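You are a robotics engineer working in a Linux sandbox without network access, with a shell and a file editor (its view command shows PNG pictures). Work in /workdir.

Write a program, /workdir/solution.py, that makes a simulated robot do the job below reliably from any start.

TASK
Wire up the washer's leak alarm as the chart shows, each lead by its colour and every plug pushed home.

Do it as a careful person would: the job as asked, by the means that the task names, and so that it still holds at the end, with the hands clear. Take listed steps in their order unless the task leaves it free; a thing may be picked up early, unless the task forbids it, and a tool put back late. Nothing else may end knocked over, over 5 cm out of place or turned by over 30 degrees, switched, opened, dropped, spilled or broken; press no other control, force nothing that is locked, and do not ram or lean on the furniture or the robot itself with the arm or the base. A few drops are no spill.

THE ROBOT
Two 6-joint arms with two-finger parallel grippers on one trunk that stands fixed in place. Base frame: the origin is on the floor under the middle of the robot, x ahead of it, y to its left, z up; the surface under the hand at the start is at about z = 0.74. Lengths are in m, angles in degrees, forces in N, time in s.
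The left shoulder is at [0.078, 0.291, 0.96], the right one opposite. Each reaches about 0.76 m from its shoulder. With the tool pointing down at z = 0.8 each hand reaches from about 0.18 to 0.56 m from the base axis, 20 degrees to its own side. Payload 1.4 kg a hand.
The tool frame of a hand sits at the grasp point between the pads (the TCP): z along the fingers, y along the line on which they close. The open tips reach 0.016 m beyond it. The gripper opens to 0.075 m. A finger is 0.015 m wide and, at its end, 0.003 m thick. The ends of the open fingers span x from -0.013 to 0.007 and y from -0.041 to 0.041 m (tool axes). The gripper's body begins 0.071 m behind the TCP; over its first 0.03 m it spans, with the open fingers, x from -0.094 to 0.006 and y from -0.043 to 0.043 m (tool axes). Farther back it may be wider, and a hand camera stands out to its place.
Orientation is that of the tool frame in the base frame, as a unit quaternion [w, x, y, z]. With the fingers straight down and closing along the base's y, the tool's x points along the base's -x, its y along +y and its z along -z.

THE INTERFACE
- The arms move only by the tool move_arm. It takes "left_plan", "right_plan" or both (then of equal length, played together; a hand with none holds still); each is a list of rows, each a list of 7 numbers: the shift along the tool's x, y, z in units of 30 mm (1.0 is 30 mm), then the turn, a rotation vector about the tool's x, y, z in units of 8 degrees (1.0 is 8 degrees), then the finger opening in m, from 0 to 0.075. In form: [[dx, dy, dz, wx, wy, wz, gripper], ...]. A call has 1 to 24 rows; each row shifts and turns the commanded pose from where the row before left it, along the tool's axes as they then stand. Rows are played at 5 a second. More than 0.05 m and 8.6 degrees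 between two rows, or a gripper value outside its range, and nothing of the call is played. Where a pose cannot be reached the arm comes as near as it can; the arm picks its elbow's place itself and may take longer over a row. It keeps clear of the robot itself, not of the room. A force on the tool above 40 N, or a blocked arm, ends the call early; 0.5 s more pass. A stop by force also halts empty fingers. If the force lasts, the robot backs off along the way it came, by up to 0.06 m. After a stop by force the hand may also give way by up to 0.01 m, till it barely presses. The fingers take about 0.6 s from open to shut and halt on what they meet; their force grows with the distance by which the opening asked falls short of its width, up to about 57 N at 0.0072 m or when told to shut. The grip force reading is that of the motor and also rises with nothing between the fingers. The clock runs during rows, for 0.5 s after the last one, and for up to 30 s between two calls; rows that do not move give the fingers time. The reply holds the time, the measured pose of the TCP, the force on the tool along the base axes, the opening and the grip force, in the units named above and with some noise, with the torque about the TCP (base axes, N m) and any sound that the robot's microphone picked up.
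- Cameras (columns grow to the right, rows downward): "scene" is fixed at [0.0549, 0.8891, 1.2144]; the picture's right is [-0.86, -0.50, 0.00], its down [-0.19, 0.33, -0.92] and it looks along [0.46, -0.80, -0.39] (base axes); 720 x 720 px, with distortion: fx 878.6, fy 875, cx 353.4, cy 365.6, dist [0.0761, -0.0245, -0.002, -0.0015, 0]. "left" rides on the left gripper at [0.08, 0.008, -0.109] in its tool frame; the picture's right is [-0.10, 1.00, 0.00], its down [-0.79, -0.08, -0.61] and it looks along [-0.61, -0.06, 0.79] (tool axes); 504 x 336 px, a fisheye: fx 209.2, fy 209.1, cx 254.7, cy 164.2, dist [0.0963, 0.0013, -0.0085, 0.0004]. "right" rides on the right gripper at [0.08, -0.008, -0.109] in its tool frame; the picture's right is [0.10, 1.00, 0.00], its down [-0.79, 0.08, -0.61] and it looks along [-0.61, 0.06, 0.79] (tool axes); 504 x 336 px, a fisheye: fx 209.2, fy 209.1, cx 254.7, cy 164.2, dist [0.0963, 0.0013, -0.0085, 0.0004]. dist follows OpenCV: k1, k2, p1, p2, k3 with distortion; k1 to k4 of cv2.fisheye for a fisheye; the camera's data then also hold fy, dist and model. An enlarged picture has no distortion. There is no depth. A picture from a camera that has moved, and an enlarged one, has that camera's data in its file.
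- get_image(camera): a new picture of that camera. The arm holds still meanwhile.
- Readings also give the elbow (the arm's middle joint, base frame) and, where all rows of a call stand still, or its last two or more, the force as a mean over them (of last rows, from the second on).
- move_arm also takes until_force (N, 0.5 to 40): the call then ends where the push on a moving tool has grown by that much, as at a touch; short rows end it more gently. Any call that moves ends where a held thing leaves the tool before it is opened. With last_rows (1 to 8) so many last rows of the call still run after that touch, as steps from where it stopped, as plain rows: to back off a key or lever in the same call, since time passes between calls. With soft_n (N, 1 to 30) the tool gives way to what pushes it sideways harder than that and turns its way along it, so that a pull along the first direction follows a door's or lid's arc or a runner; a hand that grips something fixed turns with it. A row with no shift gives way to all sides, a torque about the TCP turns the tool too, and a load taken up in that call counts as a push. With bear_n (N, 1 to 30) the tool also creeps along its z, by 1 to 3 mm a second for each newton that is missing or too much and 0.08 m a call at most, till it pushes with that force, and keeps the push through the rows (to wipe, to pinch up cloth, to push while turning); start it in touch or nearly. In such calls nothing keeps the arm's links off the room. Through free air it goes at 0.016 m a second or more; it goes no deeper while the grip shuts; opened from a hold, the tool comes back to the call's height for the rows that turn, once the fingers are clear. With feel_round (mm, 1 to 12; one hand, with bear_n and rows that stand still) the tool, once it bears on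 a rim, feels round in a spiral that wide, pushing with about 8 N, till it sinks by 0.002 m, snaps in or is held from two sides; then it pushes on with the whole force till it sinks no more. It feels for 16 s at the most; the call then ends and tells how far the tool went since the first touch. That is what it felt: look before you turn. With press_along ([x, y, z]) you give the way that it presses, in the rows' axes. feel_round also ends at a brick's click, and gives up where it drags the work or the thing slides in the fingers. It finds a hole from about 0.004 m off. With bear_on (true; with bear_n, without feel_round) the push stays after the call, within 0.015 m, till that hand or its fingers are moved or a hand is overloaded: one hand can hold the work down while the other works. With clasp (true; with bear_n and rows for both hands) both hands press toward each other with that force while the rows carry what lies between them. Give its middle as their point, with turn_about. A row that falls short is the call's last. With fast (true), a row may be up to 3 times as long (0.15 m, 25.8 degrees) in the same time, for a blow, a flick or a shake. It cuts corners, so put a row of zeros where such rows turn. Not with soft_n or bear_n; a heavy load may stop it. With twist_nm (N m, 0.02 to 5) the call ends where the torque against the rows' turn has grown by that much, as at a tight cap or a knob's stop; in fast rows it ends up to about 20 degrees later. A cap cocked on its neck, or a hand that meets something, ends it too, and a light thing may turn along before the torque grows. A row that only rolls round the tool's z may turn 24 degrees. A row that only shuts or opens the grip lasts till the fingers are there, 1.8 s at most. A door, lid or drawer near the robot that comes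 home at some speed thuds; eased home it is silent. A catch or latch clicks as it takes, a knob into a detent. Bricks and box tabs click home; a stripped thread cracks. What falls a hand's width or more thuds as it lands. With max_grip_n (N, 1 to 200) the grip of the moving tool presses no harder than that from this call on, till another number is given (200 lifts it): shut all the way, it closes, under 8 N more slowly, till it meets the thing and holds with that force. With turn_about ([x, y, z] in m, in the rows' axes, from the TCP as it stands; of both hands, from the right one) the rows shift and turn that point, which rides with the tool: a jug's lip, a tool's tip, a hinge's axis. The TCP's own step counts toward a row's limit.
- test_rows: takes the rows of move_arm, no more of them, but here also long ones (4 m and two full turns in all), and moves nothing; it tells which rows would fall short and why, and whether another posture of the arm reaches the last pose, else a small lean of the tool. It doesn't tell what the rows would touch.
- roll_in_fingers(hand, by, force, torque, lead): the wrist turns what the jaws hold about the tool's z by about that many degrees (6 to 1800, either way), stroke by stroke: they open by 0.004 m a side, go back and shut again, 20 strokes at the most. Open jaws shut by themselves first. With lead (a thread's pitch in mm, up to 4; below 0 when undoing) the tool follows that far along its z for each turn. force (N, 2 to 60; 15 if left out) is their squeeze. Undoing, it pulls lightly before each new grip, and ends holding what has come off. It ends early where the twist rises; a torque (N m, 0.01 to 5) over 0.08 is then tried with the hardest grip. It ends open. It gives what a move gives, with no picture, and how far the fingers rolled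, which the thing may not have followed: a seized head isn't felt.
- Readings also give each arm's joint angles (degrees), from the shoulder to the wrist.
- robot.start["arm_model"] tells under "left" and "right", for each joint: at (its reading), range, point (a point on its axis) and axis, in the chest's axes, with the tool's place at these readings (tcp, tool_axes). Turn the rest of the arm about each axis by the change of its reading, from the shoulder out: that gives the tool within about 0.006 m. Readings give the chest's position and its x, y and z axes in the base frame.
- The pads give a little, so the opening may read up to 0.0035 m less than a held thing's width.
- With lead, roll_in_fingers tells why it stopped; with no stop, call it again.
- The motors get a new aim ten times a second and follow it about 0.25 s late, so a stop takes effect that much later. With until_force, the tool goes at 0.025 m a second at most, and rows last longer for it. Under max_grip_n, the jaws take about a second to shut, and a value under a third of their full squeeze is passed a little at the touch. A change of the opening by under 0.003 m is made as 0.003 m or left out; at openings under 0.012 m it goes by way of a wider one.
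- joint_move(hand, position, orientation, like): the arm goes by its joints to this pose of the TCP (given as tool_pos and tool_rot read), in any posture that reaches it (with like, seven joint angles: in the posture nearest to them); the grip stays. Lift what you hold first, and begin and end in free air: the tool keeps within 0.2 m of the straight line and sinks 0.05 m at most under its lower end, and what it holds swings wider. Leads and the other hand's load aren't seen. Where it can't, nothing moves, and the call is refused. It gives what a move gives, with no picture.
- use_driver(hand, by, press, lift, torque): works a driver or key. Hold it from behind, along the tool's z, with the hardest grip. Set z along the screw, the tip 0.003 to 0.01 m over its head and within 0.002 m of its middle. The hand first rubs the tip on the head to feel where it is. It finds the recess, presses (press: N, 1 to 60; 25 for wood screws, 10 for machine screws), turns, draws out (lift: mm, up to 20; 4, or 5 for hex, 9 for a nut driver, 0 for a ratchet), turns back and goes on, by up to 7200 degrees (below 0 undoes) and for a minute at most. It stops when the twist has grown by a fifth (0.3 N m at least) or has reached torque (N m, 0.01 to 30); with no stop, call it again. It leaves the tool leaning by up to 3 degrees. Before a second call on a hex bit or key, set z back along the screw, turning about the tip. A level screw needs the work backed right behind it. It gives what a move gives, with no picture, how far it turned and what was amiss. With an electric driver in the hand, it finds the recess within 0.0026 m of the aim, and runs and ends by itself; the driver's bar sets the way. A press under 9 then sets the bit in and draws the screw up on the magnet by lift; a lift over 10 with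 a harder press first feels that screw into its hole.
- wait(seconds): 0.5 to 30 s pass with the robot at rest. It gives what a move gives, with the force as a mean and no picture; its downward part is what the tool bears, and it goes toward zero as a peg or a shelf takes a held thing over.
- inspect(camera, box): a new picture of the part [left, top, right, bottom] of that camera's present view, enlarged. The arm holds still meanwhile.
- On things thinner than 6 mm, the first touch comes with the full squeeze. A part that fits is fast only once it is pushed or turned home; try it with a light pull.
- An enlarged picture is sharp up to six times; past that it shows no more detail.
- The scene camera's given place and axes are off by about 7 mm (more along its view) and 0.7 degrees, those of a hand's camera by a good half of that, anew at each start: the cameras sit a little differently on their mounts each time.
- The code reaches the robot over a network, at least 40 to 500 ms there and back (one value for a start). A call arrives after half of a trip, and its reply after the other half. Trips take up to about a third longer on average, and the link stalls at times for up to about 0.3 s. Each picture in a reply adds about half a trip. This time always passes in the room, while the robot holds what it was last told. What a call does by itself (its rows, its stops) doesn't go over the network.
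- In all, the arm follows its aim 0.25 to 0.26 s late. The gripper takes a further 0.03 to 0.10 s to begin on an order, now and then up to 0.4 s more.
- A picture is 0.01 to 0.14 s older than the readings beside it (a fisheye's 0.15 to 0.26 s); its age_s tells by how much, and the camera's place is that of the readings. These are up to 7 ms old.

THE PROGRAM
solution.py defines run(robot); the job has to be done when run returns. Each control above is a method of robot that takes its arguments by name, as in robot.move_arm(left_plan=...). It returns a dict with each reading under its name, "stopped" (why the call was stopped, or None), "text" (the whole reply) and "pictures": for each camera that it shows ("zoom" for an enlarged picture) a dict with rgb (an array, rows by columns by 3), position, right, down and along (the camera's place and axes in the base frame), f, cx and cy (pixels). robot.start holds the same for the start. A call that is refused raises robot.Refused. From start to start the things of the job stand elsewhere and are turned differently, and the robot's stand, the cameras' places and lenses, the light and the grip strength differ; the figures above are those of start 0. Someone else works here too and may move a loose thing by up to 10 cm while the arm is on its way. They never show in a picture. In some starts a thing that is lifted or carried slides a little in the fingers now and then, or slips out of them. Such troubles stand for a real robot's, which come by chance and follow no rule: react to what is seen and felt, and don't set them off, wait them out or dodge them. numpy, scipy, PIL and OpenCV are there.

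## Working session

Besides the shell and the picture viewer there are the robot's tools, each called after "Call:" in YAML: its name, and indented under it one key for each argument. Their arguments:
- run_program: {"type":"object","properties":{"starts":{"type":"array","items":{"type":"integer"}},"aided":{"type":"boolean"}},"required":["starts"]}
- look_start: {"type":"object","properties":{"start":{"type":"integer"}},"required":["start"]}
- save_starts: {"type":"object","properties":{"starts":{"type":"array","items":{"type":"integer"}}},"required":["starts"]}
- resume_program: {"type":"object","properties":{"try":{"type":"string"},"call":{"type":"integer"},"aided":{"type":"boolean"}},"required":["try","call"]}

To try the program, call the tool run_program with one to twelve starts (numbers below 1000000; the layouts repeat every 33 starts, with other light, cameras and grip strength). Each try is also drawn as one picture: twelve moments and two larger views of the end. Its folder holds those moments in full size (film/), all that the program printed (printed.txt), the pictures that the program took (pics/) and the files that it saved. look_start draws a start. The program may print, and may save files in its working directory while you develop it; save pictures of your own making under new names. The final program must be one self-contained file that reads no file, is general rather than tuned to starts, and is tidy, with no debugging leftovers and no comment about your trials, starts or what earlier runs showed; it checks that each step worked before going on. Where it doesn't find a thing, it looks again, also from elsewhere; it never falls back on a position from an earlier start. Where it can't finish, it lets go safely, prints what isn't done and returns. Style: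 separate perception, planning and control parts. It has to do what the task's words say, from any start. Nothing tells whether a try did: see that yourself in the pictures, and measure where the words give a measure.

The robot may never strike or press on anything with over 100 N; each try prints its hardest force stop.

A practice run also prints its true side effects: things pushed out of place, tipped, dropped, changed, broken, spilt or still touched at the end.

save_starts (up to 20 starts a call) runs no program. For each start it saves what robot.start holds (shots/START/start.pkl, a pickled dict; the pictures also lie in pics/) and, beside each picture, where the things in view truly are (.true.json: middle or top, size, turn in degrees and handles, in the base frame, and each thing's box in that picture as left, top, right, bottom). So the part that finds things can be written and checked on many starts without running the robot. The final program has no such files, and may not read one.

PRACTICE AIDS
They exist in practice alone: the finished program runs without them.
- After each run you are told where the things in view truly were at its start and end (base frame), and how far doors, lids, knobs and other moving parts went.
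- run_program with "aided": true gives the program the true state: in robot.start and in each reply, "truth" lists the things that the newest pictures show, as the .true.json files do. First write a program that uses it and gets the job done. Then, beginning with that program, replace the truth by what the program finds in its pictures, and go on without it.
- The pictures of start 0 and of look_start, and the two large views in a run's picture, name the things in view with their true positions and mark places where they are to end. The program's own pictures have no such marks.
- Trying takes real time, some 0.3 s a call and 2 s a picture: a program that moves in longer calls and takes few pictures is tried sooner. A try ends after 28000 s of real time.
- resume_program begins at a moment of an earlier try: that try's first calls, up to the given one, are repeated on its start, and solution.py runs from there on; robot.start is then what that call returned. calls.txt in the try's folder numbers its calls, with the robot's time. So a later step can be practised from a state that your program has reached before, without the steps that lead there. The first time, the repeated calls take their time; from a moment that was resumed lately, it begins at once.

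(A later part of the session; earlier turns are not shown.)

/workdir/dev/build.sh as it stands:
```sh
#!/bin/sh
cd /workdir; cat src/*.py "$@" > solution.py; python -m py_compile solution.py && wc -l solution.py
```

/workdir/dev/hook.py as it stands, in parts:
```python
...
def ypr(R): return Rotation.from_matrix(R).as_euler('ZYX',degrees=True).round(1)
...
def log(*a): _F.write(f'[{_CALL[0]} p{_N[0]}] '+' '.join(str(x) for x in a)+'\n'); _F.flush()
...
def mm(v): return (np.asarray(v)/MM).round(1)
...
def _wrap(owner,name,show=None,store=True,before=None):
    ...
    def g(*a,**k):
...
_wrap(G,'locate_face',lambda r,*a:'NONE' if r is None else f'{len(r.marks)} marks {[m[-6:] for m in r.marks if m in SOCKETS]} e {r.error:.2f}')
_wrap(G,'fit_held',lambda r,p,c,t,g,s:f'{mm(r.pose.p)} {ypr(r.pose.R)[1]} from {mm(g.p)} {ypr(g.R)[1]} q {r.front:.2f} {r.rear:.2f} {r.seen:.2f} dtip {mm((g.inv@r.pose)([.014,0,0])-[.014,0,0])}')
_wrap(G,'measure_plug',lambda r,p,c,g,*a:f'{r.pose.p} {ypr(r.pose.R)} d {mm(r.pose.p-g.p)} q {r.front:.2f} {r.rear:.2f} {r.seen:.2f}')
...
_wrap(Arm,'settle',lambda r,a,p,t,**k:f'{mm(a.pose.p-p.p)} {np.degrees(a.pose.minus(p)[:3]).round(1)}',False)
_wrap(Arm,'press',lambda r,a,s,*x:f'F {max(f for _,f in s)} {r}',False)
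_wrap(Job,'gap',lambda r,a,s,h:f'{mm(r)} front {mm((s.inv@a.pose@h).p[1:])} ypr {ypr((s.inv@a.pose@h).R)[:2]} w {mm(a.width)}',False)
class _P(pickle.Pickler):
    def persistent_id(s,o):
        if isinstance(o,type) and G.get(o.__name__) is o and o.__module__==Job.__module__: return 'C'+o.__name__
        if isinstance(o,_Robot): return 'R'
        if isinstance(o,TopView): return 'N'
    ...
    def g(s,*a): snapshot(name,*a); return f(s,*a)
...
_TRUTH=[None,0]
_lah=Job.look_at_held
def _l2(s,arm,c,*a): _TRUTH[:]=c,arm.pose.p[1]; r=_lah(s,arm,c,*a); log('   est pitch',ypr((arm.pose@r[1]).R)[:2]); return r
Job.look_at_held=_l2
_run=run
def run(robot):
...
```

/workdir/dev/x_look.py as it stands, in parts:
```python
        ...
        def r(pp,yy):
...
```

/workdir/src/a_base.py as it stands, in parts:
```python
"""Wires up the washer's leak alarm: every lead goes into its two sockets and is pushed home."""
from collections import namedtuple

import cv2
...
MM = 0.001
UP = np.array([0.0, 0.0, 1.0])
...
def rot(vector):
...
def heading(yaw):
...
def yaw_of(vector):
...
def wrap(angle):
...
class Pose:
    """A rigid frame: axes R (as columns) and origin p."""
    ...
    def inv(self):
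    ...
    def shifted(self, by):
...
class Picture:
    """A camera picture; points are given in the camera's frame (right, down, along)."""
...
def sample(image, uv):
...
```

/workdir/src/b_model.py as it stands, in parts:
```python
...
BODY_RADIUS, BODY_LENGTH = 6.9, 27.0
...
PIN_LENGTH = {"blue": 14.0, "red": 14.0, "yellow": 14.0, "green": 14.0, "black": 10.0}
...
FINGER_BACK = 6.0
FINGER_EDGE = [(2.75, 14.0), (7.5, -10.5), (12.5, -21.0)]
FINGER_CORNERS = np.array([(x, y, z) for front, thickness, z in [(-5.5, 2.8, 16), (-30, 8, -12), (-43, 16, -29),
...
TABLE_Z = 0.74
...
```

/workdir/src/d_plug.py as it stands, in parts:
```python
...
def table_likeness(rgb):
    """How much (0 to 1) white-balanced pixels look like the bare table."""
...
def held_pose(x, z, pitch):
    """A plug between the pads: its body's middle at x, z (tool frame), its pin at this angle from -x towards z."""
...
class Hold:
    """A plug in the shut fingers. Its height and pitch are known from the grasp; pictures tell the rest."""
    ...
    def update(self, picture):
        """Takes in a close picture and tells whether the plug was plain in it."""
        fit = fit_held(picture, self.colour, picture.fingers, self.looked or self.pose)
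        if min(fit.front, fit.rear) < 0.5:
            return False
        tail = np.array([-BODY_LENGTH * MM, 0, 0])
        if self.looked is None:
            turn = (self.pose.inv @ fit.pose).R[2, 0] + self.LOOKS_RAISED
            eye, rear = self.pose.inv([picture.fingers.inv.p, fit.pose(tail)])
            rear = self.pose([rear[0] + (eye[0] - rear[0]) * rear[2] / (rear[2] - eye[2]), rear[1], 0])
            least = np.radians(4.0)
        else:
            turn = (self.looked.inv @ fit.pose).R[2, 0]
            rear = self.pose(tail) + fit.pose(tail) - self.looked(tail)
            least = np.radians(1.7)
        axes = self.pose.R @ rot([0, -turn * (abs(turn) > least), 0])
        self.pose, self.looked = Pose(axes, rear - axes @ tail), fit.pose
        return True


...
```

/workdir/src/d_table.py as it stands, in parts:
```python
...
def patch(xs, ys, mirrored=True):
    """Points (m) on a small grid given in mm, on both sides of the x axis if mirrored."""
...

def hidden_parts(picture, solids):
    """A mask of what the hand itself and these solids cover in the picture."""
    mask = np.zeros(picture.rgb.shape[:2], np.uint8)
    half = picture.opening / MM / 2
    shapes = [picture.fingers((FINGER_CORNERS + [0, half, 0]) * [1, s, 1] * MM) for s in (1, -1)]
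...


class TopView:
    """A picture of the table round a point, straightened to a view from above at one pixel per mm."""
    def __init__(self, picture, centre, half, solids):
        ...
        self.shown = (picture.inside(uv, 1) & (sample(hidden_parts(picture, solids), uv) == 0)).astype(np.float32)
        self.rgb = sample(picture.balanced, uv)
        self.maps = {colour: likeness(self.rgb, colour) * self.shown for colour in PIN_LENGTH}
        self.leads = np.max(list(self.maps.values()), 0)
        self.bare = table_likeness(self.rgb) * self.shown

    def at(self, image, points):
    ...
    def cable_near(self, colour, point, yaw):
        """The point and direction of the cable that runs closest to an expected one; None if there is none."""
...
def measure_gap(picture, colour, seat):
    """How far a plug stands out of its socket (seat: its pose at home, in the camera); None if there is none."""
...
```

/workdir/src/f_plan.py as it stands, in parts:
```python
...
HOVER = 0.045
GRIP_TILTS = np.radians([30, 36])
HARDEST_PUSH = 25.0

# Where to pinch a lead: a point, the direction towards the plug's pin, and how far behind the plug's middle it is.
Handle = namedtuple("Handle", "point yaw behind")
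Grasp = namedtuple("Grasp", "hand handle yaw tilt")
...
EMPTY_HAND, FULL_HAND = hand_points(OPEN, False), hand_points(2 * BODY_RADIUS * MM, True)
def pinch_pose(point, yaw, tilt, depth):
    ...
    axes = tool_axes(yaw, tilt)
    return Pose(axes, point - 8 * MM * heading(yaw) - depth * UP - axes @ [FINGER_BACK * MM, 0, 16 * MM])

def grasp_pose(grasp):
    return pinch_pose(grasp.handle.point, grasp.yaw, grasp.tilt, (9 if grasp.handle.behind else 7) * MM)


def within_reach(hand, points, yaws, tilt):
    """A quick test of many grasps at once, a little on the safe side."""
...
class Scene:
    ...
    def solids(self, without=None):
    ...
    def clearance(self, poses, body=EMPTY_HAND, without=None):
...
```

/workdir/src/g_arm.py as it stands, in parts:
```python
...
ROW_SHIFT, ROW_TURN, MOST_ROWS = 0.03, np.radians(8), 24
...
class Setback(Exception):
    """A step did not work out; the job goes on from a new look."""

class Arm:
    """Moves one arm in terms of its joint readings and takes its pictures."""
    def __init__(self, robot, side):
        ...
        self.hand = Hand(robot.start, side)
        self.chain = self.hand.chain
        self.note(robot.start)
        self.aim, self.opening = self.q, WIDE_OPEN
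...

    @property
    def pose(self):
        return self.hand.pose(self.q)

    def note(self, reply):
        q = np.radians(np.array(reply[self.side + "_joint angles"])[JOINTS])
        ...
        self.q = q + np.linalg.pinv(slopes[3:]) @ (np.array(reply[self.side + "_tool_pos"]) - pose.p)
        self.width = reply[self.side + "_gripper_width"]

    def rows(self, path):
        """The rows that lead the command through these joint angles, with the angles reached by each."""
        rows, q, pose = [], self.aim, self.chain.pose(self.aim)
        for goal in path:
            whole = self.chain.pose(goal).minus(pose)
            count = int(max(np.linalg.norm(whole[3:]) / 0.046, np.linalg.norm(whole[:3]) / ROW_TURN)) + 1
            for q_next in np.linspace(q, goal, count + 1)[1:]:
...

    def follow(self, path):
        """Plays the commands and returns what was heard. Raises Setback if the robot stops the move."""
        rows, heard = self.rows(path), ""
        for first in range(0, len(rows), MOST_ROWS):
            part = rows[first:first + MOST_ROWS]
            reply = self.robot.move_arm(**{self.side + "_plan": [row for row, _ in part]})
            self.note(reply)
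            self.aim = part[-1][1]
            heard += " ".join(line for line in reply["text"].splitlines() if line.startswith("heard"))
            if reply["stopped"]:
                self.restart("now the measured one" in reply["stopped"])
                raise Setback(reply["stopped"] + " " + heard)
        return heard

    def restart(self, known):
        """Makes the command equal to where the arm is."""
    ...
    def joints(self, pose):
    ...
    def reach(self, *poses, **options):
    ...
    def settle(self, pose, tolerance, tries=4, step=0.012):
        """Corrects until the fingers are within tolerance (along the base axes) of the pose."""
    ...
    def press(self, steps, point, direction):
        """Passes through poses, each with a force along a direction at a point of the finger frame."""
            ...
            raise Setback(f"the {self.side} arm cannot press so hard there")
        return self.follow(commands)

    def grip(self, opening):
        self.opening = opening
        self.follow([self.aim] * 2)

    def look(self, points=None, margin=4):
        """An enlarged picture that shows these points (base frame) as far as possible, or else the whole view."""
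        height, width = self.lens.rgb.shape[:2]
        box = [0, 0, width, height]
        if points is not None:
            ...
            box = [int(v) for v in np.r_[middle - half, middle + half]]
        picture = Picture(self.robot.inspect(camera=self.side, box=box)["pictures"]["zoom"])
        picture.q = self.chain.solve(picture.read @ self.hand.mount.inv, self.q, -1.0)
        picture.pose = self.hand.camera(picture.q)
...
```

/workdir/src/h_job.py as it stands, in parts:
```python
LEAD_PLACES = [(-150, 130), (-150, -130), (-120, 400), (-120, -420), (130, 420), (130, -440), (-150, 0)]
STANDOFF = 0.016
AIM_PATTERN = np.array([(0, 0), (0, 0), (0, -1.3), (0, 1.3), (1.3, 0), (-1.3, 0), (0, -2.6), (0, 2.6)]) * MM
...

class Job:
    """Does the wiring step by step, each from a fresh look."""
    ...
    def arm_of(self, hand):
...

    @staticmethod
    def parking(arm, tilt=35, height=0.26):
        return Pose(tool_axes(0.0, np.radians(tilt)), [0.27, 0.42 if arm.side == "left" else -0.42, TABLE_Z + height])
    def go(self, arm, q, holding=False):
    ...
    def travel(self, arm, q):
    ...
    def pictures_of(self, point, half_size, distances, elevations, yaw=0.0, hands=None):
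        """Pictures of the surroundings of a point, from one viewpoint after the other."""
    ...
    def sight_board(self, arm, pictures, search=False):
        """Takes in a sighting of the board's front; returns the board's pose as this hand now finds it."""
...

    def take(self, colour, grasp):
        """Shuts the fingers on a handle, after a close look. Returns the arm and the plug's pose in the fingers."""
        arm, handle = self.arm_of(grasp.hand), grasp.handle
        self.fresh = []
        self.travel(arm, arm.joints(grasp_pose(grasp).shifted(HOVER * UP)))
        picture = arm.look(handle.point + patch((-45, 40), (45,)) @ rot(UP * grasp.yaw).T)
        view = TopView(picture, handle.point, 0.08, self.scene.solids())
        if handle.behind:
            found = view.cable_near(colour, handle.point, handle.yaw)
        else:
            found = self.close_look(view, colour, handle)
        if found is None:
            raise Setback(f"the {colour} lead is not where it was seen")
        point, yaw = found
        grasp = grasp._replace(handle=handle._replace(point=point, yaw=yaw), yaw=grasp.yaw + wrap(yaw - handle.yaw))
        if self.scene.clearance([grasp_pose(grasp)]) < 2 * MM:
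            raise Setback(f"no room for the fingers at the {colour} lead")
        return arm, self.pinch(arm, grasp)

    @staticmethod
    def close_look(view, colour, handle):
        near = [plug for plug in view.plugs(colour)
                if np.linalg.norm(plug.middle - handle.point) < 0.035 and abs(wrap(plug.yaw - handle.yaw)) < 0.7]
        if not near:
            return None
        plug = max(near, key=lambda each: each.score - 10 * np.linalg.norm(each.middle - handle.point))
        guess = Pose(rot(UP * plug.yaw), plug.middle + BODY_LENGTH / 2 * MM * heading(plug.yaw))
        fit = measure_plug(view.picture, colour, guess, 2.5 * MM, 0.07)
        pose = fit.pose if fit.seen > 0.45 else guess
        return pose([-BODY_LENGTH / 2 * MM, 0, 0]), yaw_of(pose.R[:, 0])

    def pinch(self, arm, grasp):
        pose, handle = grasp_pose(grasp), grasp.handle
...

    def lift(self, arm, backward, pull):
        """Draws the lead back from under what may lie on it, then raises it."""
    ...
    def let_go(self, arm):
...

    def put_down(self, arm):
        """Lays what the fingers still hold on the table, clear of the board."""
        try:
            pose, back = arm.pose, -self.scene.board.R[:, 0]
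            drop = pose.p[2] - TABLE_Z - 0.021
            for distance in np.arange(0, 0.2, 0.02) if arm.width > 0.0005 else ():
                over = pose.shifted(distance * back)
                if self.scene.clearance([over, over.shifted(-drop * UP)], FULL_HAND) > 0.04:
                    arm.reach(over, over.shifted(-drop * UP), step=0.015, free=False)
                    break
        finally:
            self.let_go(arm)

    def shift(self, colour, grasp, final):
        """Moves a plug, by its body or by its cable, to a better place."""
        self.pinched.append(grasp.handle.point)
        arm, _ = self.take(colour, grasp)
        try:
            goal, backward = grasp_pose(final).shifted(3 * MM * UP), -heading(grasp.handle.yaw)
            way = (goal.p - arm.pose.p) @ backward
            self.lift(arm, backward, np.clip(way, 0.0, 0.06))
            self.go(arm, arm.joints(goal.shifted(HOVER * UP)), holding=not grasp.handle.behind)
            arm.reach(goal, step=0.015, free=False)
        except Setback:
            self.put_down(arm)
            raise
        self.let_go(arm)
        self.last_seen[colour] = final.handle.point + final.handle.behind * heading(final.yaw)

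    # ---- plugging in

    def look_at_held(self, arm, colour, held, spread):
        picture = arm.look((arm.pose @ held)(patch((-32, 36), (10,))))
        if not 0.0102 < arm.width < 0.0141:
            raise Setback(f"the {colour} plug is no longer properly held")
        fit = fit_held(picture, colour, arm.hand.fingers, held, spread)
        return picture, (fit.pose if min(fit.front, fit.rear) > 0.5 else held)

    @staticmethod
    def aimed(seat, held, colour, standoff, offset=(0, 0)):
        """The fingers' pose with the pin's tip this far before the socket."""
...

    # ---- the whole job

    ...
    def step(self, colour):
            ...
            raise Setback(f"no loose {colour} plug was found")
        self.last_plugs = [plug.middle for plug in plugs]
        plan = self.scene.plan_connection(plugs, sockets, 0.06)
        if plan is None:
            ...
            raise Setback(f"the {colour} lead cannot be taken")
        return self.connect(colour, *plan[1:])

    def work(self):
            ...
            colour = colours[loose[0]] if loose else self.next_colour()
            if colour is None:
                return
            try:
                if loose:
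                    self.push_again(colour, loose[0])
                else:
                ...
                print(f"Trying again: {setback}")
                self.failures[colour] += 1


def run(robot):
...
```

```bash
cd /workdir; cat > dev/ed.py <<'EOF'
def sub(path,old,new,count=1):
    s=open(path).read(); assert old in s,(path,old[:60]); open(path,'w').write(s.replace(old,new,count))
def between(path,a,b,new):
    s=open(path).read(); i=s.index(a); j=s.index(b,i) if b else len(s); open(path,'w').write(s[:i]+new+s[j:])
EOF
python - <<'EOF'
import sys; sys.path.insert(0,'dev')
from ed import *
sub('src/d_plug.py','.R[2, 0] + self.LOOKS_RAISED','.R[2, 0] - self.LOOKS_RAISED')
A='src/g_arm.py'
sub(A,'''        self.chain = self.hand.chain
        self.note(robot.start)''','''        self.chain, self.sounds = self.hand.chain, []
        self.note(robot.start)''')
sub(A,'''        self.width = reply[self.side + "_gripper_width"]
''','''        self.width = reply[self.side + "_gripper_width"]
        self.listen(reply)

    def listen(self, reply):
        for line in reply.get("text", "").splitlines():
            if line.startswith("heard"):
                self.sounds += re.findall("snap|click|pop", line)
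''')
between(A,'    def follow(','    def restart(','''    def follow(self, path):
        """Plays the commands. Raises Stopped if the robot ends the move early."""
        rows = self.rows(path)
        for first in range(0, len(rows), MOST_ROWS):
            part = rows[first:first + MOST_ROWS]
            reply = self.robot.move_arm(**{self.side + "_plan": [row for row, _ in part]})
            self.note(reply)
            self.aim = part[-1][1]
            if reply["stopped"]:
                self.restart("now the measured one" in reply["stopped"])
                raise Stopped(reply["stopped"].split(";")[0])

''')
sub(A,'''class Arm:''','''class Stopped(Setback):
    """The robot ended a move early."""


class Arm:''')
sub(A,'        return self.follow(commands)\n','        self.follow(commands)\n')
between(A,'    def grip(','    def look(','''    def grip(self, opening):
        self.opening = opening
        for _ in range(3):
            with suppress(Stopped):
                return self.follow([self.aim] * 2)
        raise Setback(f"the {self.side} fingers are hindered")

''')
sub(A,'''        picture = Picture(self.robot.inspect(camera=self.side, box=box)["pictures"]["zoom"])
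''','''        reply = self.robot.inspect(camera=self.side, box=box)
        self.listen(reply)
        picture = Picture(reply["pictures"]["zoom"])
''')
sub('src/a_base.py','from collections import namedtuple\n','import re\nfrom collections import namedtuple\nfrom contextlib import suppress\n')

T='src/d_table.py'
sub(T,'''        self.rgb = sample(picture.balanced, uv)
        self.maps''','''        self.rgb = sample(picture.balanced, uv)
        other = (self.shown * (table_likeness(self.rgb) < 0.5)).astype(np.uint8)
        bulky = cv2.dilate(cv2.erode(other, disc(19), borderValue=0), disc(27))
        self.shown *= 1 - bulky
        self.maps''')
sub(T,'def hidden_parts(','''def disc(radius):
    return cv2.getStructuringElement(cv2.MORPH_ELLIPSE, (2 * radius + 1,) * 2)


def hidden_parts(''')

J='src/h_job.py'
between(J,'STANDOFF =','class Job','''AIM_OFFSETS = np.array([(0, 0), (0, 0), (0, 0), (0, -2), (0, 2), (2, 0), (-2, 0)]) * MM
PUSHES = [(13, 0), (16, 0), (16, -2.5), (16, 2.5), (20, 0), (20, -3), (20, 3), (24, 0)]  # force, pitch in degrees
MOST_STEPS = 5


''')
between(J,'    def take(','    @staticmethod\n    def close_look','''    def take(self, colour, grasp):
        """Shuts the fingers on a handle, steering by close looks. Returns the arm and the grasp as it was made."""
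        arm = self.arm_of(grasp.hand)
        self.fresh = []
        self.travel(arm, arm.joints(grasp_pose(grasp).shifted(HOVER * UP)))
        for count in range(4):
            grasp = self.refined(arm, colour, grasp)
            above = grasp_pose(grasp).shifted(0.02 * UP)
            if count and abs(above.inv(arm.pose.p)[1]) < 2.5 * MM:
                break
            arm.reach(above, step=0.012, rest=1)
            arm.settle(above, np.array([1.5, 1.5, 3]) * MM, tries=2)
        self.pinch(arm, grasp, TABLE_TOUCH)
        return arm, grasp

    def refined(self, arm, colour, grasp):
        handle = grasp.handle
        picture = arm.look(handle.point + patch((-45, 40), (45,)) @ rot(UP * grasp.yaw).T)
        view = TopView(picture, handle.point, 0.08, self.scene.solids())
        if handle.behind:
            found = view.cable_near(colour, handle.point, handle.yaw)
        else:
            found = self.close_look(view, colour, handle)
        if found is None:
            raise Setback(f"the {colour} lead is not where it was seen")
        point, yaw = found
        grasp = grasp._replace(handle=handle._replace(point=point, yaw=yaw), yaw=grasp.yaw + wrap(yaw - handle.yaw))
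        if self.scene.clearance([grasp_pose(grasp)]) < 2 * MM:
            raise Setback(f"no room for the fingers at the {colour} lead")
        return grasp

''')
between(J,'    def pinch(','    def lift(','''    def pinch(self, arm, grasp, touch):
        """Lowers the fingers astride the handle, on to what it lies on with a force of touch, and shuts them."""
        pose = grasp_pose(grasp)
        arm.reach(pose, step=0.007, rest=1, free=False)
        if touch:
            arm.press([(pose, touch / 2), (pose, touch), (pose, touch)], FINGER_TIP, -UP)
        else:
            arm.settle(pose, np.array([3, 3, 1.5]) * MM, tries=2)
        if arm.pose.p[2] > pose.p[2] + 8 * MM:
            raise Setback("the fingers came down on something")
        arm.grip(0.0)
        least, most = (0.0005, 0.0048) if grasp.handle.behind else PLUG_WIDTHS
        if not least < arm.width < most:
            raise Setback("the fingers did not get a clean hold")

''')
between(J,'    def put_down(','    # ---- the whole job','''    def put_down(self, arm):
        """Lays what the fingers still hold on the table, clear of the board."""
        pose, back = arm.pose, -self.scene.board.R[:, 0]
        drop = pose.p[2] - TABLE_Z - 0.021
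        for distance in np.arange(0, 0.2, 0.02) if arm.width > 0.0005 and drop > 0.012 else ():
            over = pose.shifted(distance * back)
            if self.scene.clearance([over, over.shifted(-drop * UP)], FULL_HAND) > 0.04:
                arm.reach(over, over.shifted(-drop * UP), step=0.015, free=False)
                break

    def withdraw(self):
        """After a setback: frees both hands and gets them off the table."""
        for arm in self.arms:
            if not arm.opening:
                with suppress(Setback):
                    self.put_down(arm)
            if not arm.opening or arm.pose.p[2] < TABLE_Z + 0.055:
                with suppress(Setback):
                    self.let_go(arm)

    def shift(self, colour, grasp, final):
        """Moves a plug, by its body or by its cable, to a better place."""
        self.pinched.append(grasp.handle.point)
        arm, _ = self.take(colour, grasp)
        goal, backward = grasp_pose(final).shifted(3 * MM * UP), -heading(grasp.handle.yaw)
        way = (goal.p - arm.pose.p) @ backward
        self.lift(arm, backward, np.clip(way, 0.0, 0.06))
        self.go(arm, arm.joints(goal.shifted(HOVER * UP)), holding=not grasp.handle.behind)
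        arm.reach(goal, step=0.015, free=False)
        self.let_go(arm)
        self.last_seen[colour] = final.handle.point + final.handle.behind * heading(final.yaw)

    # ---- plugging in

    @staticmethod
    def look_at_held(arm, hold):
        picture = arm.look((arm.pose @ hold.pose)(patch((-32, 36), (10,))))
        if not PLUG_WIDTHS[0] < arm.width < PLUG_WIDTHS[1]:
            raise Setback(f"the {hold.colour} plug is no longer properly held")
        hold.update(picture)
        return picture

    def sight_seat(self, arm, hold, socket):
        """Looks at the held plug and the board together. Returns the seat as the hand now finds it."""
        seat = self.scene.seat(socket)
        close = self.look_at_held(arm, hold)
        board = self.sight_board(arm, [arm.look(seat(SOCKET_SURROUNDINGS)), close])
        if board is None:
            raise Setback(f"the {socket} socket could not be seen")
        return self.scene.seat(socket, board)

    def enter(self, arm, hold, socket):
        """Brings the pin into the socket, steering by sight. Returns the seat."""
        seat, pin = self.scene.seat(socket), PIN_LENGTH[hold.colour] * MM

        def aimed(standoff, offset=(0, 0)):
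            return seat @ Pose(p=[-standoff - pin, *offset]) @ hold.pose.inv

        self.go(arm, arm.joints(aimed(0.04, (0, 0.025))), holding=True)
        arm.reach(aimed(0.026), aimed(0.016), step=0.012, rest=2)
        seat = self.sight_seat(arm, hold, socket)
        for offset in AIM_OFFSETS:
            for _ in range(3):
                arm.reach(aimed(4 * MM, offset), step=0.005, rest=1)
                arm.settle(aimed(4 * MM, offset), np.array([1.5, 0.5, 0.5]) * MM, tries=3)
                seat = self.sight_seat(arm, hold, socket)
                if np.hypot(*(seat.inv @ arm.pose @ hold.pose)([pin, 0, 0])[1:] - offset) < 1.3 * MM:
                    break
            steps = [(aimed(standoff * MM, offset), 0) for standoff in (2, 0, -2, -4)]
            self.wiggle(arm, hold, aimed(-5 * MM, offset), seat, 6.0, steps)
            seat = self.sight_seat(arm, hold, socket)
            if self.entered(arm, hold, seat):
                return seat
            arm.reach(arm.pose.shifted(-9 * MM * seat.R[:, 0]), step=0.005, free=False)
        raise Setback(f"the {hold.colour} plug did not go into the {socket} socket")

    @staticmethod
    def entered(arm, hold, seat):
        pin = PIN_LENGTH[hold.colour] * MM
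        depth, *aside = (seat.inv @ arm.pose @ hold.pose)([pin, 0, 0])
        return depth > 1.5 * MM + 1.5 * max(np.hypot(*aside) - MM, 0)

    @staticmethod
    def wiggle(arm, hold, pose, seat, force, approach=()):
        """One push along the socket from a pose of the fingers, with a small circling so that the pin cannot jam."""
        pivot = hold.pose([0.002, 0, 0])

        def leaning(turn):
            axes = rot(seat.R @ turn) @ pose.R
            return Pose(axes, pose(pivot) - axes @ pivot)

        lean = np.radians(1.5 if force < 18 else 1.1)
        steps = [(pose, force * share / 3) for share in (1, 2, 3)]
        steps += [(leaning(lean * np.array([0, np.sin(phase), np.cos(phase)])), force)
                  for phase in np.arange(10) * 2 * np.pi / 5]
        steps += [(pose, force * share / 3) for share in (2, 1, 0, 0)]
        with suppress(Stopped):
            arm.press([*approach, *steps], pivot, seat.R[:, 0])

    def press_home(self, arm, hold, socket, seat):
        """Pushes ever harder until the plug snaps in, and tells whether it did."""
        for force, pitch in PUSHES:
            if arm.sounds[-1:] in (["snap"], ["click"]):
                break
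            gap = np.clip(-(seat.inv @ arm.pose @ hold.pose).p[0] - 4 * MM, 0, 6 * MM)
            pose = seat @ Pose(rot([0, np.radians(pitch), 0]), [-gap, 0, 0]) @ hold.pose.inv
            self.wiggle(arm, hold, pose, seat, force)
            if not arm.sounds:
                seat = self.sight_seat(arm, hold, socket)
                if not self.entered(arm, hold, seat):
                    break
        return arm.sounds[-1:] in (["snap"], ["click"])

    def connect(self, colour, grasp, socket):
        arm, grasp = self.take(colour, grasp)
        hold = Hold(colour, lying_hold(arm.pose, grasp.handle.point))
        self.look_at_held(arm, hold)
        self.lift(arm, -heading(grasp.yaw), 0.015)
        self.finish_push(arm, hold, socket, self.enter(arm, hold, socket))

    def finish_push(self, arm, hold, socket, seat):
        self.scene.plugged[socket] = False
        try:
            snapped = self.press_home(arm, hold, socket, seat)
            arm.sounds.clear()
        finally:
            self.let_go(arm)
        gap = self.inspect(hold.colour, socket)
        if gap is not None:
            self.scene.plugged[socket] = gap < (2.3 if snapped else 0.3) * MM

    def inspect(self, colour, socket):
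        """How far the plug stands out of this socket; None (and noted) if it is not in it."""
        seat, empty = self.scene.seat(socket), 0
        for turn in (0.0, 0.4, -0.4):
            for arm, picture in self.pictures_of(seat([-0.01, 0, 0.005]), (0.035, 0.08, 0.02), (0.24,),
                                                 (60, 54, 48, 42), yaw_of(seat.R[:, 0]) + turn):
                board = self.sight_board(arm, [picture])
                if board is not None:
                    camera = arm.hand.camera(picture.q)
                    gap = measure_gap(picture, colour, camera.inv @ self.scene.seat(socket, board))
                    if gap is not None:
                        return gap
                    empty += 1
                break
        if not empty:
            raise Setback(f"the {socket} socket could not be seen")
        del self.scene.plugged[socket]
        return None

    def push_again(self, colour, socket):
        """Takes hold of a plug that is in its socket but not known to be home, and pushes it."""
        gap = self.inspect(colour, socket)
        if gap is None:
            return
        seat = self.scene.seat(socket)
        arm = min(self.arms, key=lambda each: abs(each.chain.shoulder[1] - seat.p[1]))

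        def grasp_at(seat):
            yaw = yaw_of(seat.R[:, 0])
            return Grasp(arm.hand, Handle(seat([-gap - BODY_LENGTH / 2 * MM, 0, -0.002]), yaw, 0.0), yaw, GRIP_TILTS[0])

        self.travel(arm, arm.joints(grasp_pose(grasp_at(seat)).shifted(0.035 * UP)))
        for _ in range(3):
            seat = self.scene.seat(socket, self.sight_board(arm, [arm.look(seat(SOCKET_SURROUNDINGS))]))
            above = grasp_pose(grasp_at(seat)).shifted(0.022 * UP)
            if np.linalg.norm(above.p - arm.pose.p) < 2.5 * MM:
                break
            arm.reach(above, step=0.012, rest=1)
            arm.settle(above, np.array([1.5, 1.5, 2]) * MM, tries=2)
        self.pinch(arm, grasp_at(seat), 0.0)
        try:
            seat = self.scene.seat(socket, self.sight_board(arm, [arm.look(seat(SOCKET_SURROUNDINGS))]))
        except Setback:
            self.let_go(arm)
            raise
        plug = arm.pose.inv @ seat
        x, _, z = plug([-gap - BODY_LENGTH / 2 * MM, 0, 0])
        hold = Hold(colour, held_pose(x, z, np.arctan2(plug.R[2, 0], -plug.R[0, 0])))
        self.finish_push(arm, hold, socket, seat)

''')
sub(J,'''        self.last_plugs = [plug.middle for plug in plugs]
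''','')
sub(J,'''        return self.connect(colour, *plan[1:])
''','''        _, grasp, socket = plan
        for other in plugs:
            if np.linalg.norm(other.middle - grasp.handle.point) > 0.02:
                self.last_seen[colour] = 0.75 * other.middle + 0.25 * self.scene.seat(socket)([-0.15, 0, 0])
        return self.connect(colour, grasp, socket)
''')
sub(J,'''                self.failures[colour] += 1
''','''                self.failures[colour] += 1
                self.withdraw()
''')
P='src/f_plan.py'
sub(P,'HARDEST_PUSH = 25.0\n','''HARDEST_PUSH, TABLE_TOUCH = 25.0, 4.0
PLUG_WIDTHS = (0.0108, 0.0141)  # what the opening reads with a plug in the fingers
SOCKET_SURROUNDINGS = np.array([(0, y, z) for y in (-0.12, 0.12) for z in (-0.02, 0.04)])
''')
sub(P,'axes @ [FINGER_BACK * MM, 0, 16 * MM])','axes @ FINGER_TIP)')
sub(P,'def within_reach(','''def lying_hold(fingers, middle):
    """The pose, between fingers that stand on the table, of a plug that lies with its middle about there."""
    x, _, z = fingers.inv([*middle[:2], fingers(FINGER_TIP)[2] + BODY_RADIUS * MM])
    return held_pose(x, z, np.arcsin(-fingers.R[2, 0]))


def within_reach(''')
sub(P,'(9 if grasp.handle.behind else 7) * MM)','BODY_RADIUS * MM)')
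sub('src/b_model.py','FINGER_EDGE =','FINGER_TIP = np.array([FINGER_BACK, 0, 16.0]) * MM  # in m: the corner that meets the table\nFINGER_EDGE =')

H='dev/hook.py'
sub(H,"lambda r,p,c,t,g,s:f'{mm(r.pose.p)}","lambda r,p,c,t,g:f'{mm(r.pose.p)}")
between(H,"_wrap(Arm,'press'","class _P(","""_wrap(Job,'wiggle',lambda r,a,h,p,s,f,*x:f'F {f} {a.sounds} encgap {mm(-(s.inv@a.pose@h.pose).p[0])} w {mm(a.width)}',False)
_wrap(Job,'sight_seat',lambda r,j,a,h,s:f'front {mm((r.inv@a.pose@h.pose).p)} tip {mm((r.inv@a.pose@h.pose)([PIN_LENGTH[h.colour]*MM,0,0])[1:])} yp {ypr((r.inv@a.pose@h.pose).R)[:2]}',False)
""")
between(H,"def _l2(","_run=run","""def _l2(arm,h):
    _TRUTH[:]=h.colour,arm.pose.p[1]; g=h.pose; r=_lah(arm,h); P=arm.pose@h.pose
    log('   hold',mm(h.pose.p),ypr(h.pose.R)[1],'moved',mm((g.inv@h.pose).p),'est',P([-.011,0,0]).round(4),ypr(P.R)[:2]); return r
Job.look_at_held=staticmethod(_l2)
""")
EOF
dev/build.sh dev/hook.py
```

```text
1880 solution.py
```

```bash
cd /workdir; python - <<'EOF'
import sys; sys.path.insert(0,'dev')
from ed import *
A='src/g_arm.py'; J='src/h_job.py'
sub(A,'re.findall("snap|click|pop", line)','re.findall("snap|pop", line.replace("click", "snap"))')
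sub(A,'    def note(self','''    @property
    def snapped(self):
        return self.sounds[-1:] == ["snap"]

    def note(self''')
sub(J,'''        """Pushes ever harder until the plug snaps in, and tells whether it did."""
        for force, pitch in PUSHES:
            if arm.sounds[-1:] in (["snap"], ["click"]):
                break
''','''        """Pushes ever harder until the plug is heard to snap in."""
        for force, pitch in PUSHES:
            if arm.snapped or not self.entered(arm, hold, seat):
                return
''')
between(J,'            if not arm.sounds:\n','    def connect(','''            if not arm.snapped:
                seat = self.sight_seat(arm, hold, socket)

''')
sub(J,'''            snapped = self.press_home(arm, hold, socket, seat)
            arm.sounds.clear()
''','''            self.press_home(arm, hold, socket, seat)
''')
sub(J,'(2.3 if snapped else 0.3)','(2.3 if arm.snapped else 0.3)')
sub(J,'''            if colour is None:
                return
''','''            if colour is None:
                return
            for arm in self.arms:
                arm.sounds.clear()
''')
EOF
dev/build.sh dev/hook.py
```

```text
1882 solution.py
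```

Call:
run_program:
  starts: [0,1,2,3]
  aided: true

```text
start 0: the program ran to its end; ended at 203 s after 147 calls; force stops 0; side effects: none; picture: runs/029_start0/film.png
truly, at the start (base frame, m): blue lead middle [0.24, 0.174, 0.743]; blue plug middle [0.358, 0.201, 0.747], turned -99.0 degrees; blue plug middle [0.343, 0.111, 0.747], turned -99.0 degrees; red lead middle [0.402, 0.45, 0.743]; red plug middle [0.523, 0.459, 0.747], turned -108.0 degrees; red plug middle [0.494, 0.372, 0.747], turned -108.0 degrees; yellow lead middle [0.26, -0.032, 0.744]; yellow plug middle [0.369, 0.02, 0.747], turned -83.0 degrees; yellow plug middle [0.374, -0.065, 0.747], turned -85.0 degrees; green lead middle [0.307, 0.041, 0.743]; green plug middle [0.433, 0.065, 0.747], turned -103.0 degrees; green plug middle [0.398, -0.027, 0.747], turned -96.0 degrees; black lead middle [0.562, -0.363, 0.743]; black plug middle [0.661, -0.297, 0.747], turned -79.0 degrees; black plug middle [0.678, -0.388, 0.747], turned -79.0 degrees
truly, at the end (base frame, m): blue lead middle [0.24, 0.174, 0.743]; blue plug middle [0.358, 0.201, 0.747], turned -99.0 degrees; blue plug middle [0.343, 0.111, 0.747], turned -99.0 degrees; red lead middle [0.402, 0.45, 0.743]; red plug middle [0.523, 0.459, 0.747], turned -108.0 degrees; red plug middle [0.494, 0.372, 0.747], turned -108.0 degrees; yellow lead middle [0.319, -0.068, 0.748]; yellow plug middle [0.376, 0.029, 0.747], turned -72.0 degrees; yellow plug middle [0.463, -0.089, 0.774], turned -83.0 degrees; green lead middle [0.307, 0.041, 0.743]; green plug middle [0.433, 0.065, 0.747], turned -102.0 degrees; green plug middle [0.398, -0.027, 0.747], turned -96.0 degrees; black lead middle [0.562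, -0.363, 0.743]; black plug middle [0.661, -0.297, 0.747], turned -79.0 degrees; black plug middle [0.678, -0.388, 0.747], turned -79.0 degrees
Traceback (most recent call last):
  File "solution.py", line 1878, in run
    try: _run(_Robot(robot))
         ~~~~^^^^^^^^^^^^^^^
  File "solution.py", line 1777, in run
    job.park(arm)
    ~~~~~~~~^^^^^
  File "solution.py", line 1344, in park
    self.go(arm, arm.joints(self.parking(arm)))
    ~~~~~~~^^^^^^^^^^^^^^^^^^^^^^^^^^^^^^^^^^^^
  File "solution.py", line 1340, in go
    arm.move(stops, step=0.025 if holding else 0.035, rest=2)
    ~~~~~~~~^^^^^^^^^^^^^^^^^^^^^^^^^^^^^^^^^^^^^^^^^^^^^^^^^
  File "solution.py", line 1248, in move
    raise Setback(f"the {self.side} arm did not get where it was sent")
<run_path>.Setback: the right arm did not get where it was sent

home 0 | Trying again: stopped in row 3 (right hand): the arm was blocked | Trying again: the right arm did not get where it was sent | Trying again: the right arm did not get where it was sent | Trying again: the right arm did not get where it was sent | Trying again: the right arm did not get where it was sent

start 1: the program ran to its end; ended at 370 s after 262 calls; force stops 2, the hardest at 40 N; side effects: none; picture: runs/029_start1/film.png
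truly, at the start (base frame, m): blue lead middle [0.256, 0.118, 0.743]; blue plug middle [0.347, 0.198, 0.747], turned -72.0 degrees; blue plug middle [0.377, 0.11, 0.747], turned -72.0 degrees; red lead middle [0.333, 0.414, 0.743]; red plug middle [0.431, 0.485, 0.747], turned -77.0 degrees; red plug middle [0.452, 0.395, 0.747], turned -77.0 degrees; yellow lead middle [0.264, -0.163, 0.743]; yellow plug middle [0.354, -0.083, 0.747], turned -71.0 degrees; yellow plug middle [0.385, -0.17, 0.747], turned -71.0 degrees; green lead middle [0.299, -0.014, 0.743]; green plug middle [0.397, 0.057, 0.747], turned -77.0 degrees; green plug middle [0.418, -0.033, 0.747], turned -77.0 degrees; black lead middle [0.592, -0.279, 0.747]; black plug middle [0.703, -0.215, 0.747], turned -106.0 degrees; black plug middle [0.679, -0.304, 0.747], turned -106.0 degrees
truly, at the end (base frame, m): blue lead middle [0.365, 0.21, 0.759]; blue plug middle [0.473, 0.282, 0.778], turned -90.0 degrees; blue plug middle [0.472, 0.136, 0.778], turned -90.0 degrees; red lead middle [0.333, 0.414, 0.743]; red plug middle [0.431, 0.485, 0.747], turned -77.0 degrees; red plug middle [0.452, 0.395, 0.747], turned -77.0 degrees; yellow lead middle [0.33, -0.075, 0.747]; yellow plug middle [0.455, -0.064, 0.748], turned -110.0 degrees; yellow plug middle [0.404, -0.182, 0.747], turned -122.0 degrees; green lead middle [0.3, -0.013, 0.743]; green plug middle [0.397, 0.057, 0.747], turned -77.0 degrees; green plug middle [0.419, -0.03, 0.747], turned -76.0 degrees; black lead middle [0.592, -0.279, 0.747]; black plug middle [0.703, -0.215, 0.747], turned -106.0 degrees; black plug middle [0.679, -0.304, 0.747], turned -106.0 degrees
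Traceback (most recent call last):
  File "solution.py", line 1878, in run
    try: _run(_Robot(robot))
         ~~~~^^^^^^^^^^^^^^^
  File "solution.py", line 1777, in run
    job.park(arm)
    ~~~~~~~~^^^^^
  File "solution.py", line 1344, in park
    self.go(arm, arm.joints(self.parking(arm)))
    ~~~~~~~^^^^^^^^^^^^^^^^^^^^^^^^^^^^^^^^^^^^
  File "solution.py", line 1340, in go
    arm.move(stops, step=0.025 if holding else 0.035, rest=2)
    ~~~~~~~~^^^^^^^^^^^^^^^^^^^^^^^^^^^^^^^^^^^^^^^^^^^^^^^^^
  File "solution.py", line 1248, in move
    raise Setback(f"the {self.side} arm did not get where it was sent")
<run_path>.Setback: the right arm did not get where it was sent

home 2 | Trying again: stopped in row 1 (right hand): the force on the tool passed its limit at 40 N (the readings are  | Trying again: stopped in row 2 (right hand): the arm was blocked | Trying again: the right arm did not get where it was sent

start 2: the program ran to its end; ended at 195 s after 146 calls; force stops 0; side effects: none; picture: runs/029_start2/film.png
truly, at the start (base frame, m): blue lead middle [0.359, 0.264, 0.743]; blue plug middle [0.473, 0.305, 0.747], turned -93.0 degrees; blue plug middle [0.469, 0.213, 0.747], turned -93.0 degrees; red lead middle [0.498, 0.446, 0.743]; red plug middle [0.565, 0.546, 0.747], turned -56.0 degrees; red plug middle [0.616, 0.47, 0.747], turned -56.0 degrees; yellow lead middle [0.301, -0.067, 0.743]; yellow plug middle [0.418, -0.037, 0.747], turned -98.0 degrees; yellow plug middle [0.406, -0.128, 0.747], turned -98.0 degrees; green lead middle [0.349, 0.103, 0.743]; green plug middle [0.458, 0.154, 0.747], turned -87.0 degrees; green plug middle [0.463, 0.063, 0.747], turned -87.0 degrees; black lead middle [0.393, -0.4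, 0.743]; black plug middle [0.464, -0.304, 0.747], turned -59.0 degrees; black plug middle [0.511, -0.383, 0.747], turned -59.0 degrees
truly, at the end (base frame, m): blue lead middle [0.359, 0.264, 0.743]; blue plug middle [0.473, 0.305, 0.747], turned -93.0 degrees; blue plug middle [0.469, 0.213, 0.747], turned -93.0 degrees; red lead middle [0.498, 0.446, 0.743]; red plug middle [0.565, 0.546, 0.747], turned -56.0 degrees; red plug middle [0.616, 0.47, 0.747], turned -56.0 degrees; yellow lead middle [0.301, -0.067, 0.743]; yellow plug middle [0.418, -0.037, 0.747], turned -98.0 degrees; yellow plug middle [0.406, -0.128, 0.747], turned -98.0 degrees; green lead middle [0.373, 0.081, 0.743]; green plug middle [0.461, 0.156, 0.747], turned -81.0 degrees; green plug middle [0.5, 0.065, 0.747], turned -76.0 degrees; black lead middle [0.393, -0.4, 0.743]; black plug middle [0.464, -0.304, 0.747], turned -59.0 degrees; black plug middle [0.511, -0.383, 0.747], turned -59.0 degrees
Traceback (most recent call last):
  File "solution.py", line 1878, in run
    try: _run(_Robot(robot))
         ~~~~^^^^^^^^^^^^^^^
  File "solution.py", line 1777, in run
    job.park(arm)
    ~~~~~~~~^^^^^
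  File "solution.py", line 1344, in park
    self.go(arm, arm.joints(self.parking(arm)))
    ~~~~~~~^^^^^^^^^^^^^^^^^^^^^^^^^^^^^^^^^^^^
  File "solution.py", line 1340, in go
    arm.move(stops, step=0.025 if holding else 0.035, rest=2)
    ~~~~~~~~^^^^^^^^^^^^^^^^^^^^^^^^^^^^^^^^^^^^^^^^^^^^^^^^^
  File "solution.py", line 1248, in move
    raise Setback(f"the {self.side} arm did not get where it was sent")
<run_path>.Setback: the left arm did not get where it was sent

home 0 | Trying again: stopped in row 3 (left hand): the arm was blocked | Trying again: the left arm did not get where it was sent | Trying again: the left arm did not get where it was sent | Trying again: the left arm did not get where it was sent | Trying again: the left arm did not get where it was sent

start 3: the program ran to its end; ended at 174 s after 139 calls; force stops 0; side effects: none; picture: runs/029_start3/film.png
truly, at the start (base frame, m): blue lead middle [0.285, 0.028, 0.743]; blue plug middle [0.378, 0.106, 0.747], turned -72.0 degrees; blue plug middle [0.406, 0.019, 0.747], turned -72.0 degrees; red lead middle [0.371, 0.402, 0.743]; red plug middle [0.491, 0.422, 0.747], turned -103.0 degrees; red plug middle [0.47, 0.333, 0.747], turned -103.0 degrees; yellow lead middle [0.352, -0.142, 0.743]; yellow plug middle [0.459, -0.086, 0.747], turned -85.0 degrees; yellow plug middle [0.468, -0.177, 0.747], turned -85.0 degrees; green lead middle [0.356, 0.09, 0.744]; green plug middle [0.443, 0.174, 0.747], turned -69.0 degrees; green plug middle [0.477, 0.088, 0.747], turned -69.0 degrees; black lead middle [0.637, -0.434, 0.743]; black plug middle [0.703, -0.334, 0.747], turned -56.0 degrees; black plug middle [0.754, -0.411, 0.747], turned -56.0 degrees
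truly, at the end (base frame, m): blue lead middle [0.285, 0.028, 0.743]; blue plug middle [0.378, 0.106, 0.747], turned -72.0 degrees; blue plug middle [0.406, 0.019, 0.747], turned -72.0 degrees; red lead middle [0.371, 0.402, 0.743]; red plug middle [0.491, 0.422, 0.747], turned -103.0 degrees; red plug middle [0.47, 0.333, 0.747], turned -103.0 degrees; yellow lead middle [0.352, -0.142, 0.743]; yellow plug middle [0.459, -0.086, 0.747], turned -85.0 degrees; yellow plug middle [0.468, -0.177, 0.747], turned -85.0 degrees; green lead middle [0.376, 0.055, 0.747]; green plug middle [0.445, 0.173, 0.747], turned -56.0 degrees; green plug middle [0.509, 0.007, 0.751], turned -90.0 degrees; black lead middle [0.637, -0.434, 0.743]; black plug middle [0.703, -0.334, 0.747], turned -56.0 degrees; black plug middle [0.754, -0.411, 0.747], turned -56.0 degrees
Traceback (most recent call last):
  File "solution.py", line 1878, in run
    try: _run(_Robot(robot))
         ~~~~^^^^^^^^^^^^^^^
  File "solution.py", line 1777, in run
    job.park(arm)
    ~~~~~~~~^^^^^
  File "solution.py", line 1344, in park
    self.go(arm, arm.joints(self.parking(arm)))
    ~~~~~~~^^^^^^^^^^^^^^^^^^^^^^^^^^^^^^^^^^^^
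  File "solution.py", line 1340, in go
    arm.move(stops, step=0.025 if holding else 0.035, rest=2)
    ~~~~~~~~^^^^^^^^^^^^^^^^^^^^^^^^^^^^^^^^^^^^^^^^^^^^^^^^^
  File "solution.py", line 1248, in move
    raise Setback(f"the {self.side} arm did not get where it was sent")
<run_path>.Setback: the left arm did not get where it was sent

home 0 | Trying again: stopped in row 3 (left hand): the arm was blocked | Trying again: the left arm did not get where it was sent | Trying again: the left arm did not get where it was sent | Trying again: the left arm did not get where it was sent | Trying again: the left arm did not get where it was sent
```

```bash
cd /workdir; sed -n '/connect =====/,$p' runs/029_start2/log.txt | grep -v "locate_face" | head -60 | cut -c1-170 | sed -E 's/ +/ /g'
```

```text
[23 p10] connect ===== green -> controller sensor left [0.453 0.067] yaw 4 tilt 30 behind 0.000
[26 p11] measure_plug [0.4658 0.0664 0.7442] [ 2.9 -2.7 -0. ] d [-0.2 -1. -2.7] q 1.00 1.00 1.00
[28 p11] settle [ 0.6 -0.5 -0.2] [-0. -0.2 -0.2]
[29 p12] measure_plug [0.4648 0.0675 0.7456] [ 2.9 -1.7 -0. ] d [-5.1 -0.7 -1.3] q 1.00 1.00 1.00
[32 p12] grip w 12.8 z 18.8 aim-z [-13.1 8.5 -16.9]
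[33 p12] TRUE [0.462, 0.06, 0.747] yaw 2.0 tilt 90 [0.74, 0.754]
[33 p13] fit_held [-11.9 -0.2 23.2] -29.5 from [-15.9 0. 20.8] -30.4 q 1.00 1.00 0.72 dtip [-2.2 -0.2 -3.9]
[33 p13] hold [-7.3 -0.2 15.8] -30.4 moved [-9.9 -0.2 -0. ] est [0.444 0.0649 0.7489] [ 2.6 -0. ]
[37 p13] TRUE [0.501, 0.064, 0.777] yaw 0.0 tilt 90 [0.769, 0.784]
[37 p14] fit_held [-11.8 -0.2 23.3] -29.9 from [-11.9 -0.2 23.2] -29.5 q 1.00 1.00 0.86 dtip [-0.1 0.1 -0.1]
[37 p14] hold [-7.3 -0.2 15.7] -30.4 moved [-0.1 0.1 0.1] est [0.4842 0.0694 0.779 ] [ 0.6 -0.1]
[38 p15] sight_seat front [-29.7 -2.4 1.3] tip [-2.4 1.4] yp [-0.1 -0.5]
[42 p15] settle [-1.2 0.4 -2.2] [-0.2 0.4 0. ]
[43 p15] TRUE [0.51, 0.066, 0.772] yaw 0.0 tilt 89 [0.765, 0.78]
[43 p16] fit_held [-11.8 -0.2 23.2] -29.8 from [-11.8 -0.2 23.3] -29.9 q 1.00 1.00 0.83 dtip [-0.1 -0. 0.1]
[43 p16] hold [-7.2 -0.2 15.7] -30.4 moved [-0.1 -0. -0. ] est [0.495 0.0723 0.7756] [0.7 0.5]
[44 p17] sight_seat front [-19.9 0.4 -3.1] tip [ 0.3 -3.2] yp [-0. 0.5]
[48 p17] settle [-1.9 0.5 -2.5] [ 0.1 0.4 -0. ]
[49 p17] TRUE [0.51, 0.066, 0.773] yaw 0.0 tilt 89 [0.765, 0.78]
[49 p18] fit_held [-11.7 -0.2 23.1] -29.8 from [-11.8 -0.2 23.2] -29.8 q 1.00 1.00 0.84 dtip [-0.1 0. 0. ]
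[49 p18] hold [-7.2 -0.2 15.6] -30.4 moved [-0.1 0. 0. ] est [0.4949 0.0723 0.7759] [0.7 0.4]
[50 p19] sight_seat front [-20. 0.3 -2.5] tip [ 0.3 -2.6] yp [0. 0.4]
[54 p19] settle [-1.9 0.5 -1.9] [-0. 0.4 0.1]
[55 p19] TRUE [0.51, 0.066, 0.773] yaw 0.0 tilt 89 [0.765, 0.781]
[55 p20] fit_held [-11.7 -0.2 23.1] -29.7 from [-11.7 -0.2 23.1] -29.8 q 1.00 1.00 0.84 dtip [-0.1 -0. 0. ]
[55 p20] hold [-7.1 -0.2 15.5] -30.4 moved [-0.1 -0. 0. ] est [0.4949 0.0723 0.7764] [0.7 0.4]
[56 p21] sight_seat front [-20.1 0.3 -2.1] tip [ 0.3 -2.2] yp [0.1 0.5]
[57 p21] wiggle F 6.0 [] encgap 19.7 w 12.5
[58 p21] TRUE [0.51, 0.067, 0.77] yaw -1.0 tilt 87 [0.761, 0.778]
[58 p22] fit_held [-11.6 -0.2 23. ] -29.6 from [-11.7 -0.2 23.1] -29.7 q 1.00 1.00 0.85 dtip [-0.1 0. 0.1]
[58 p22] hold [-7.1 -0.2 15.5] -30.4 moved [-0.1 0. -0. ] est [0.4953 0.0732 0.7728] [-0.1 2.3]
[59 p23] sight_seat front [-19.7 1.3 -5.6] tip [ 1.1 -6.2] yp [-0.8 2.3]
[64 p23] settle [-2.6 0.6 -2.1] [ 0.3 0.5 -0.1]
[65 p23] TRUE [0.51, 0.069, 0.772] yaw 0.0 tilt 89 [0.764, 0.78]
[65 p24] fit_held [-11.6 -0.2 22.9] -29.8 from [-11.6 -0.2 23. ] -29.6 q 1.00 1.00 0.83 dtip [-0.1 -0. -0. ]
[65 p24] hold [-7.1 -0.2 15.4] -30.4 moved [-0.1 -0. 0.1] est [0.4941 0.0724 0.7759] [0.6 0.6]
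[66 p25] sight_seat front [-20.1 2.8 -3. ] tip [ 2.8 -3.1] yp [0.2 0.6]
[70 p25] settle [-1.9 1.1 -1.8] [0.3 0.5 0. ]
[71 p25] TRUE [0.51, 0.067, 0.773] yaw 0.0 tilt 89 [0.765, 0.781]
[71 p26] fit_held [-11.6 -0.2 22.9] -29.9 from [-11.6 -0.2 22.9] -29.8 q 1.00 1.00 0.84 dtip [-0.1 0. 0. ]
[71 p26] hold [-7. -0.2 15.3] -30.4 moved [-0.1 0. 0.1] est [0.4944 0.071 0.7769] [0.5 0.4]
[72 p27] sight_seat front [-20.1 1.4 -1.6] tip [ 1.4 -1.7] yp [0. 0.5]
[76 p27] settle [-1.5 0.7 -0.8] [ 0.2 0.4 -0. ]
[77 p27] TRUE [0.51, 0.066, 0.774] yaw 0.0 tilt 89 [0.766, 0.782]
[77 p28] fit_held [-11.5 -0.2 22.8] -29.9 from [-11.6 -0.2 22.9] -29.9 q 1.00 1.00 0.85 dtip [-0.1 0. -0. ]
[77 p28] hold [-7. -0.2 15.3] -30.4 moved [-0.1 0. 0.1] est [0.4949 0.0705 0.7776] [0.4 0.4]
[78 p29] sight_seat front [-20. 0.4 -1.1] tip [ 0.4 -1.2] yp [-0.1 0.4]
[79 p29] wiggle F 6.0 [] encgap 19.2 w 12.5
[80 p29] TRUE [0.51, 0.064, 0.77] yaw -1.0 tilt 88 [0.762, 0.779]
[80 p30] fit_held [-11.5 -0.2 22.8] -29.6 from [-11.5 -0.2 22.8] -29.9 q 1.00 1.00 0.83 dtip [-0.1 0. 0.1]
[80 p30] hold [-6.9 -0.2 15.3] -30.4 moved [-0.1 0. -0.1] est [0.4956 0.0706 0.7732] [-0.1 1.5]
[81 p31] sight_seat front [-19.9 -1.4 -5.2] tip [-1.6 -5.6] yp [-0.8 1.5]
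[86 p31] settle [-1.6 -1.5 1.4] [ 0.1 0.5 -0.4]
[87 p31] TRUE [0.51, 0.063, 0.776] yaw 0.0 tilt 89 [0.768, 0.784]
[87 p32] fit_held [-11.4 -0.2 22.7] -30.0 from [-11.5 -0.2 22.8] -29.6 q 1.00 1.00 0.81 dtip [-0. 0. -0.1]
[87 p32] hold [-6.9 -0.2 15.1] -30.4 moved [-0. 0. 0.2] est [0.4958 0.0703 0.7797] [0.4 0.6]
[88 p33] sight_seat front [-20.3 -2.1 1.3] tip [-2.3 1.1] yp [-0.4 0.7]
[92 p33] settle [-2.4 -0.8 -1.7] [-0.2 0.5 -0.2]
[93 p33] TRUE [0.51, 0.064, 0.774] yaw 0.0 tilt 89 [0.766, 0.782]
[93 p34] fit_held [-11.4 -0.2 22.7] -30.0 from [-11.4 -0.2 22.7] -30.0 q 1.00 1.00 0.85 dtip [-0.1 -0. 0. ]
```

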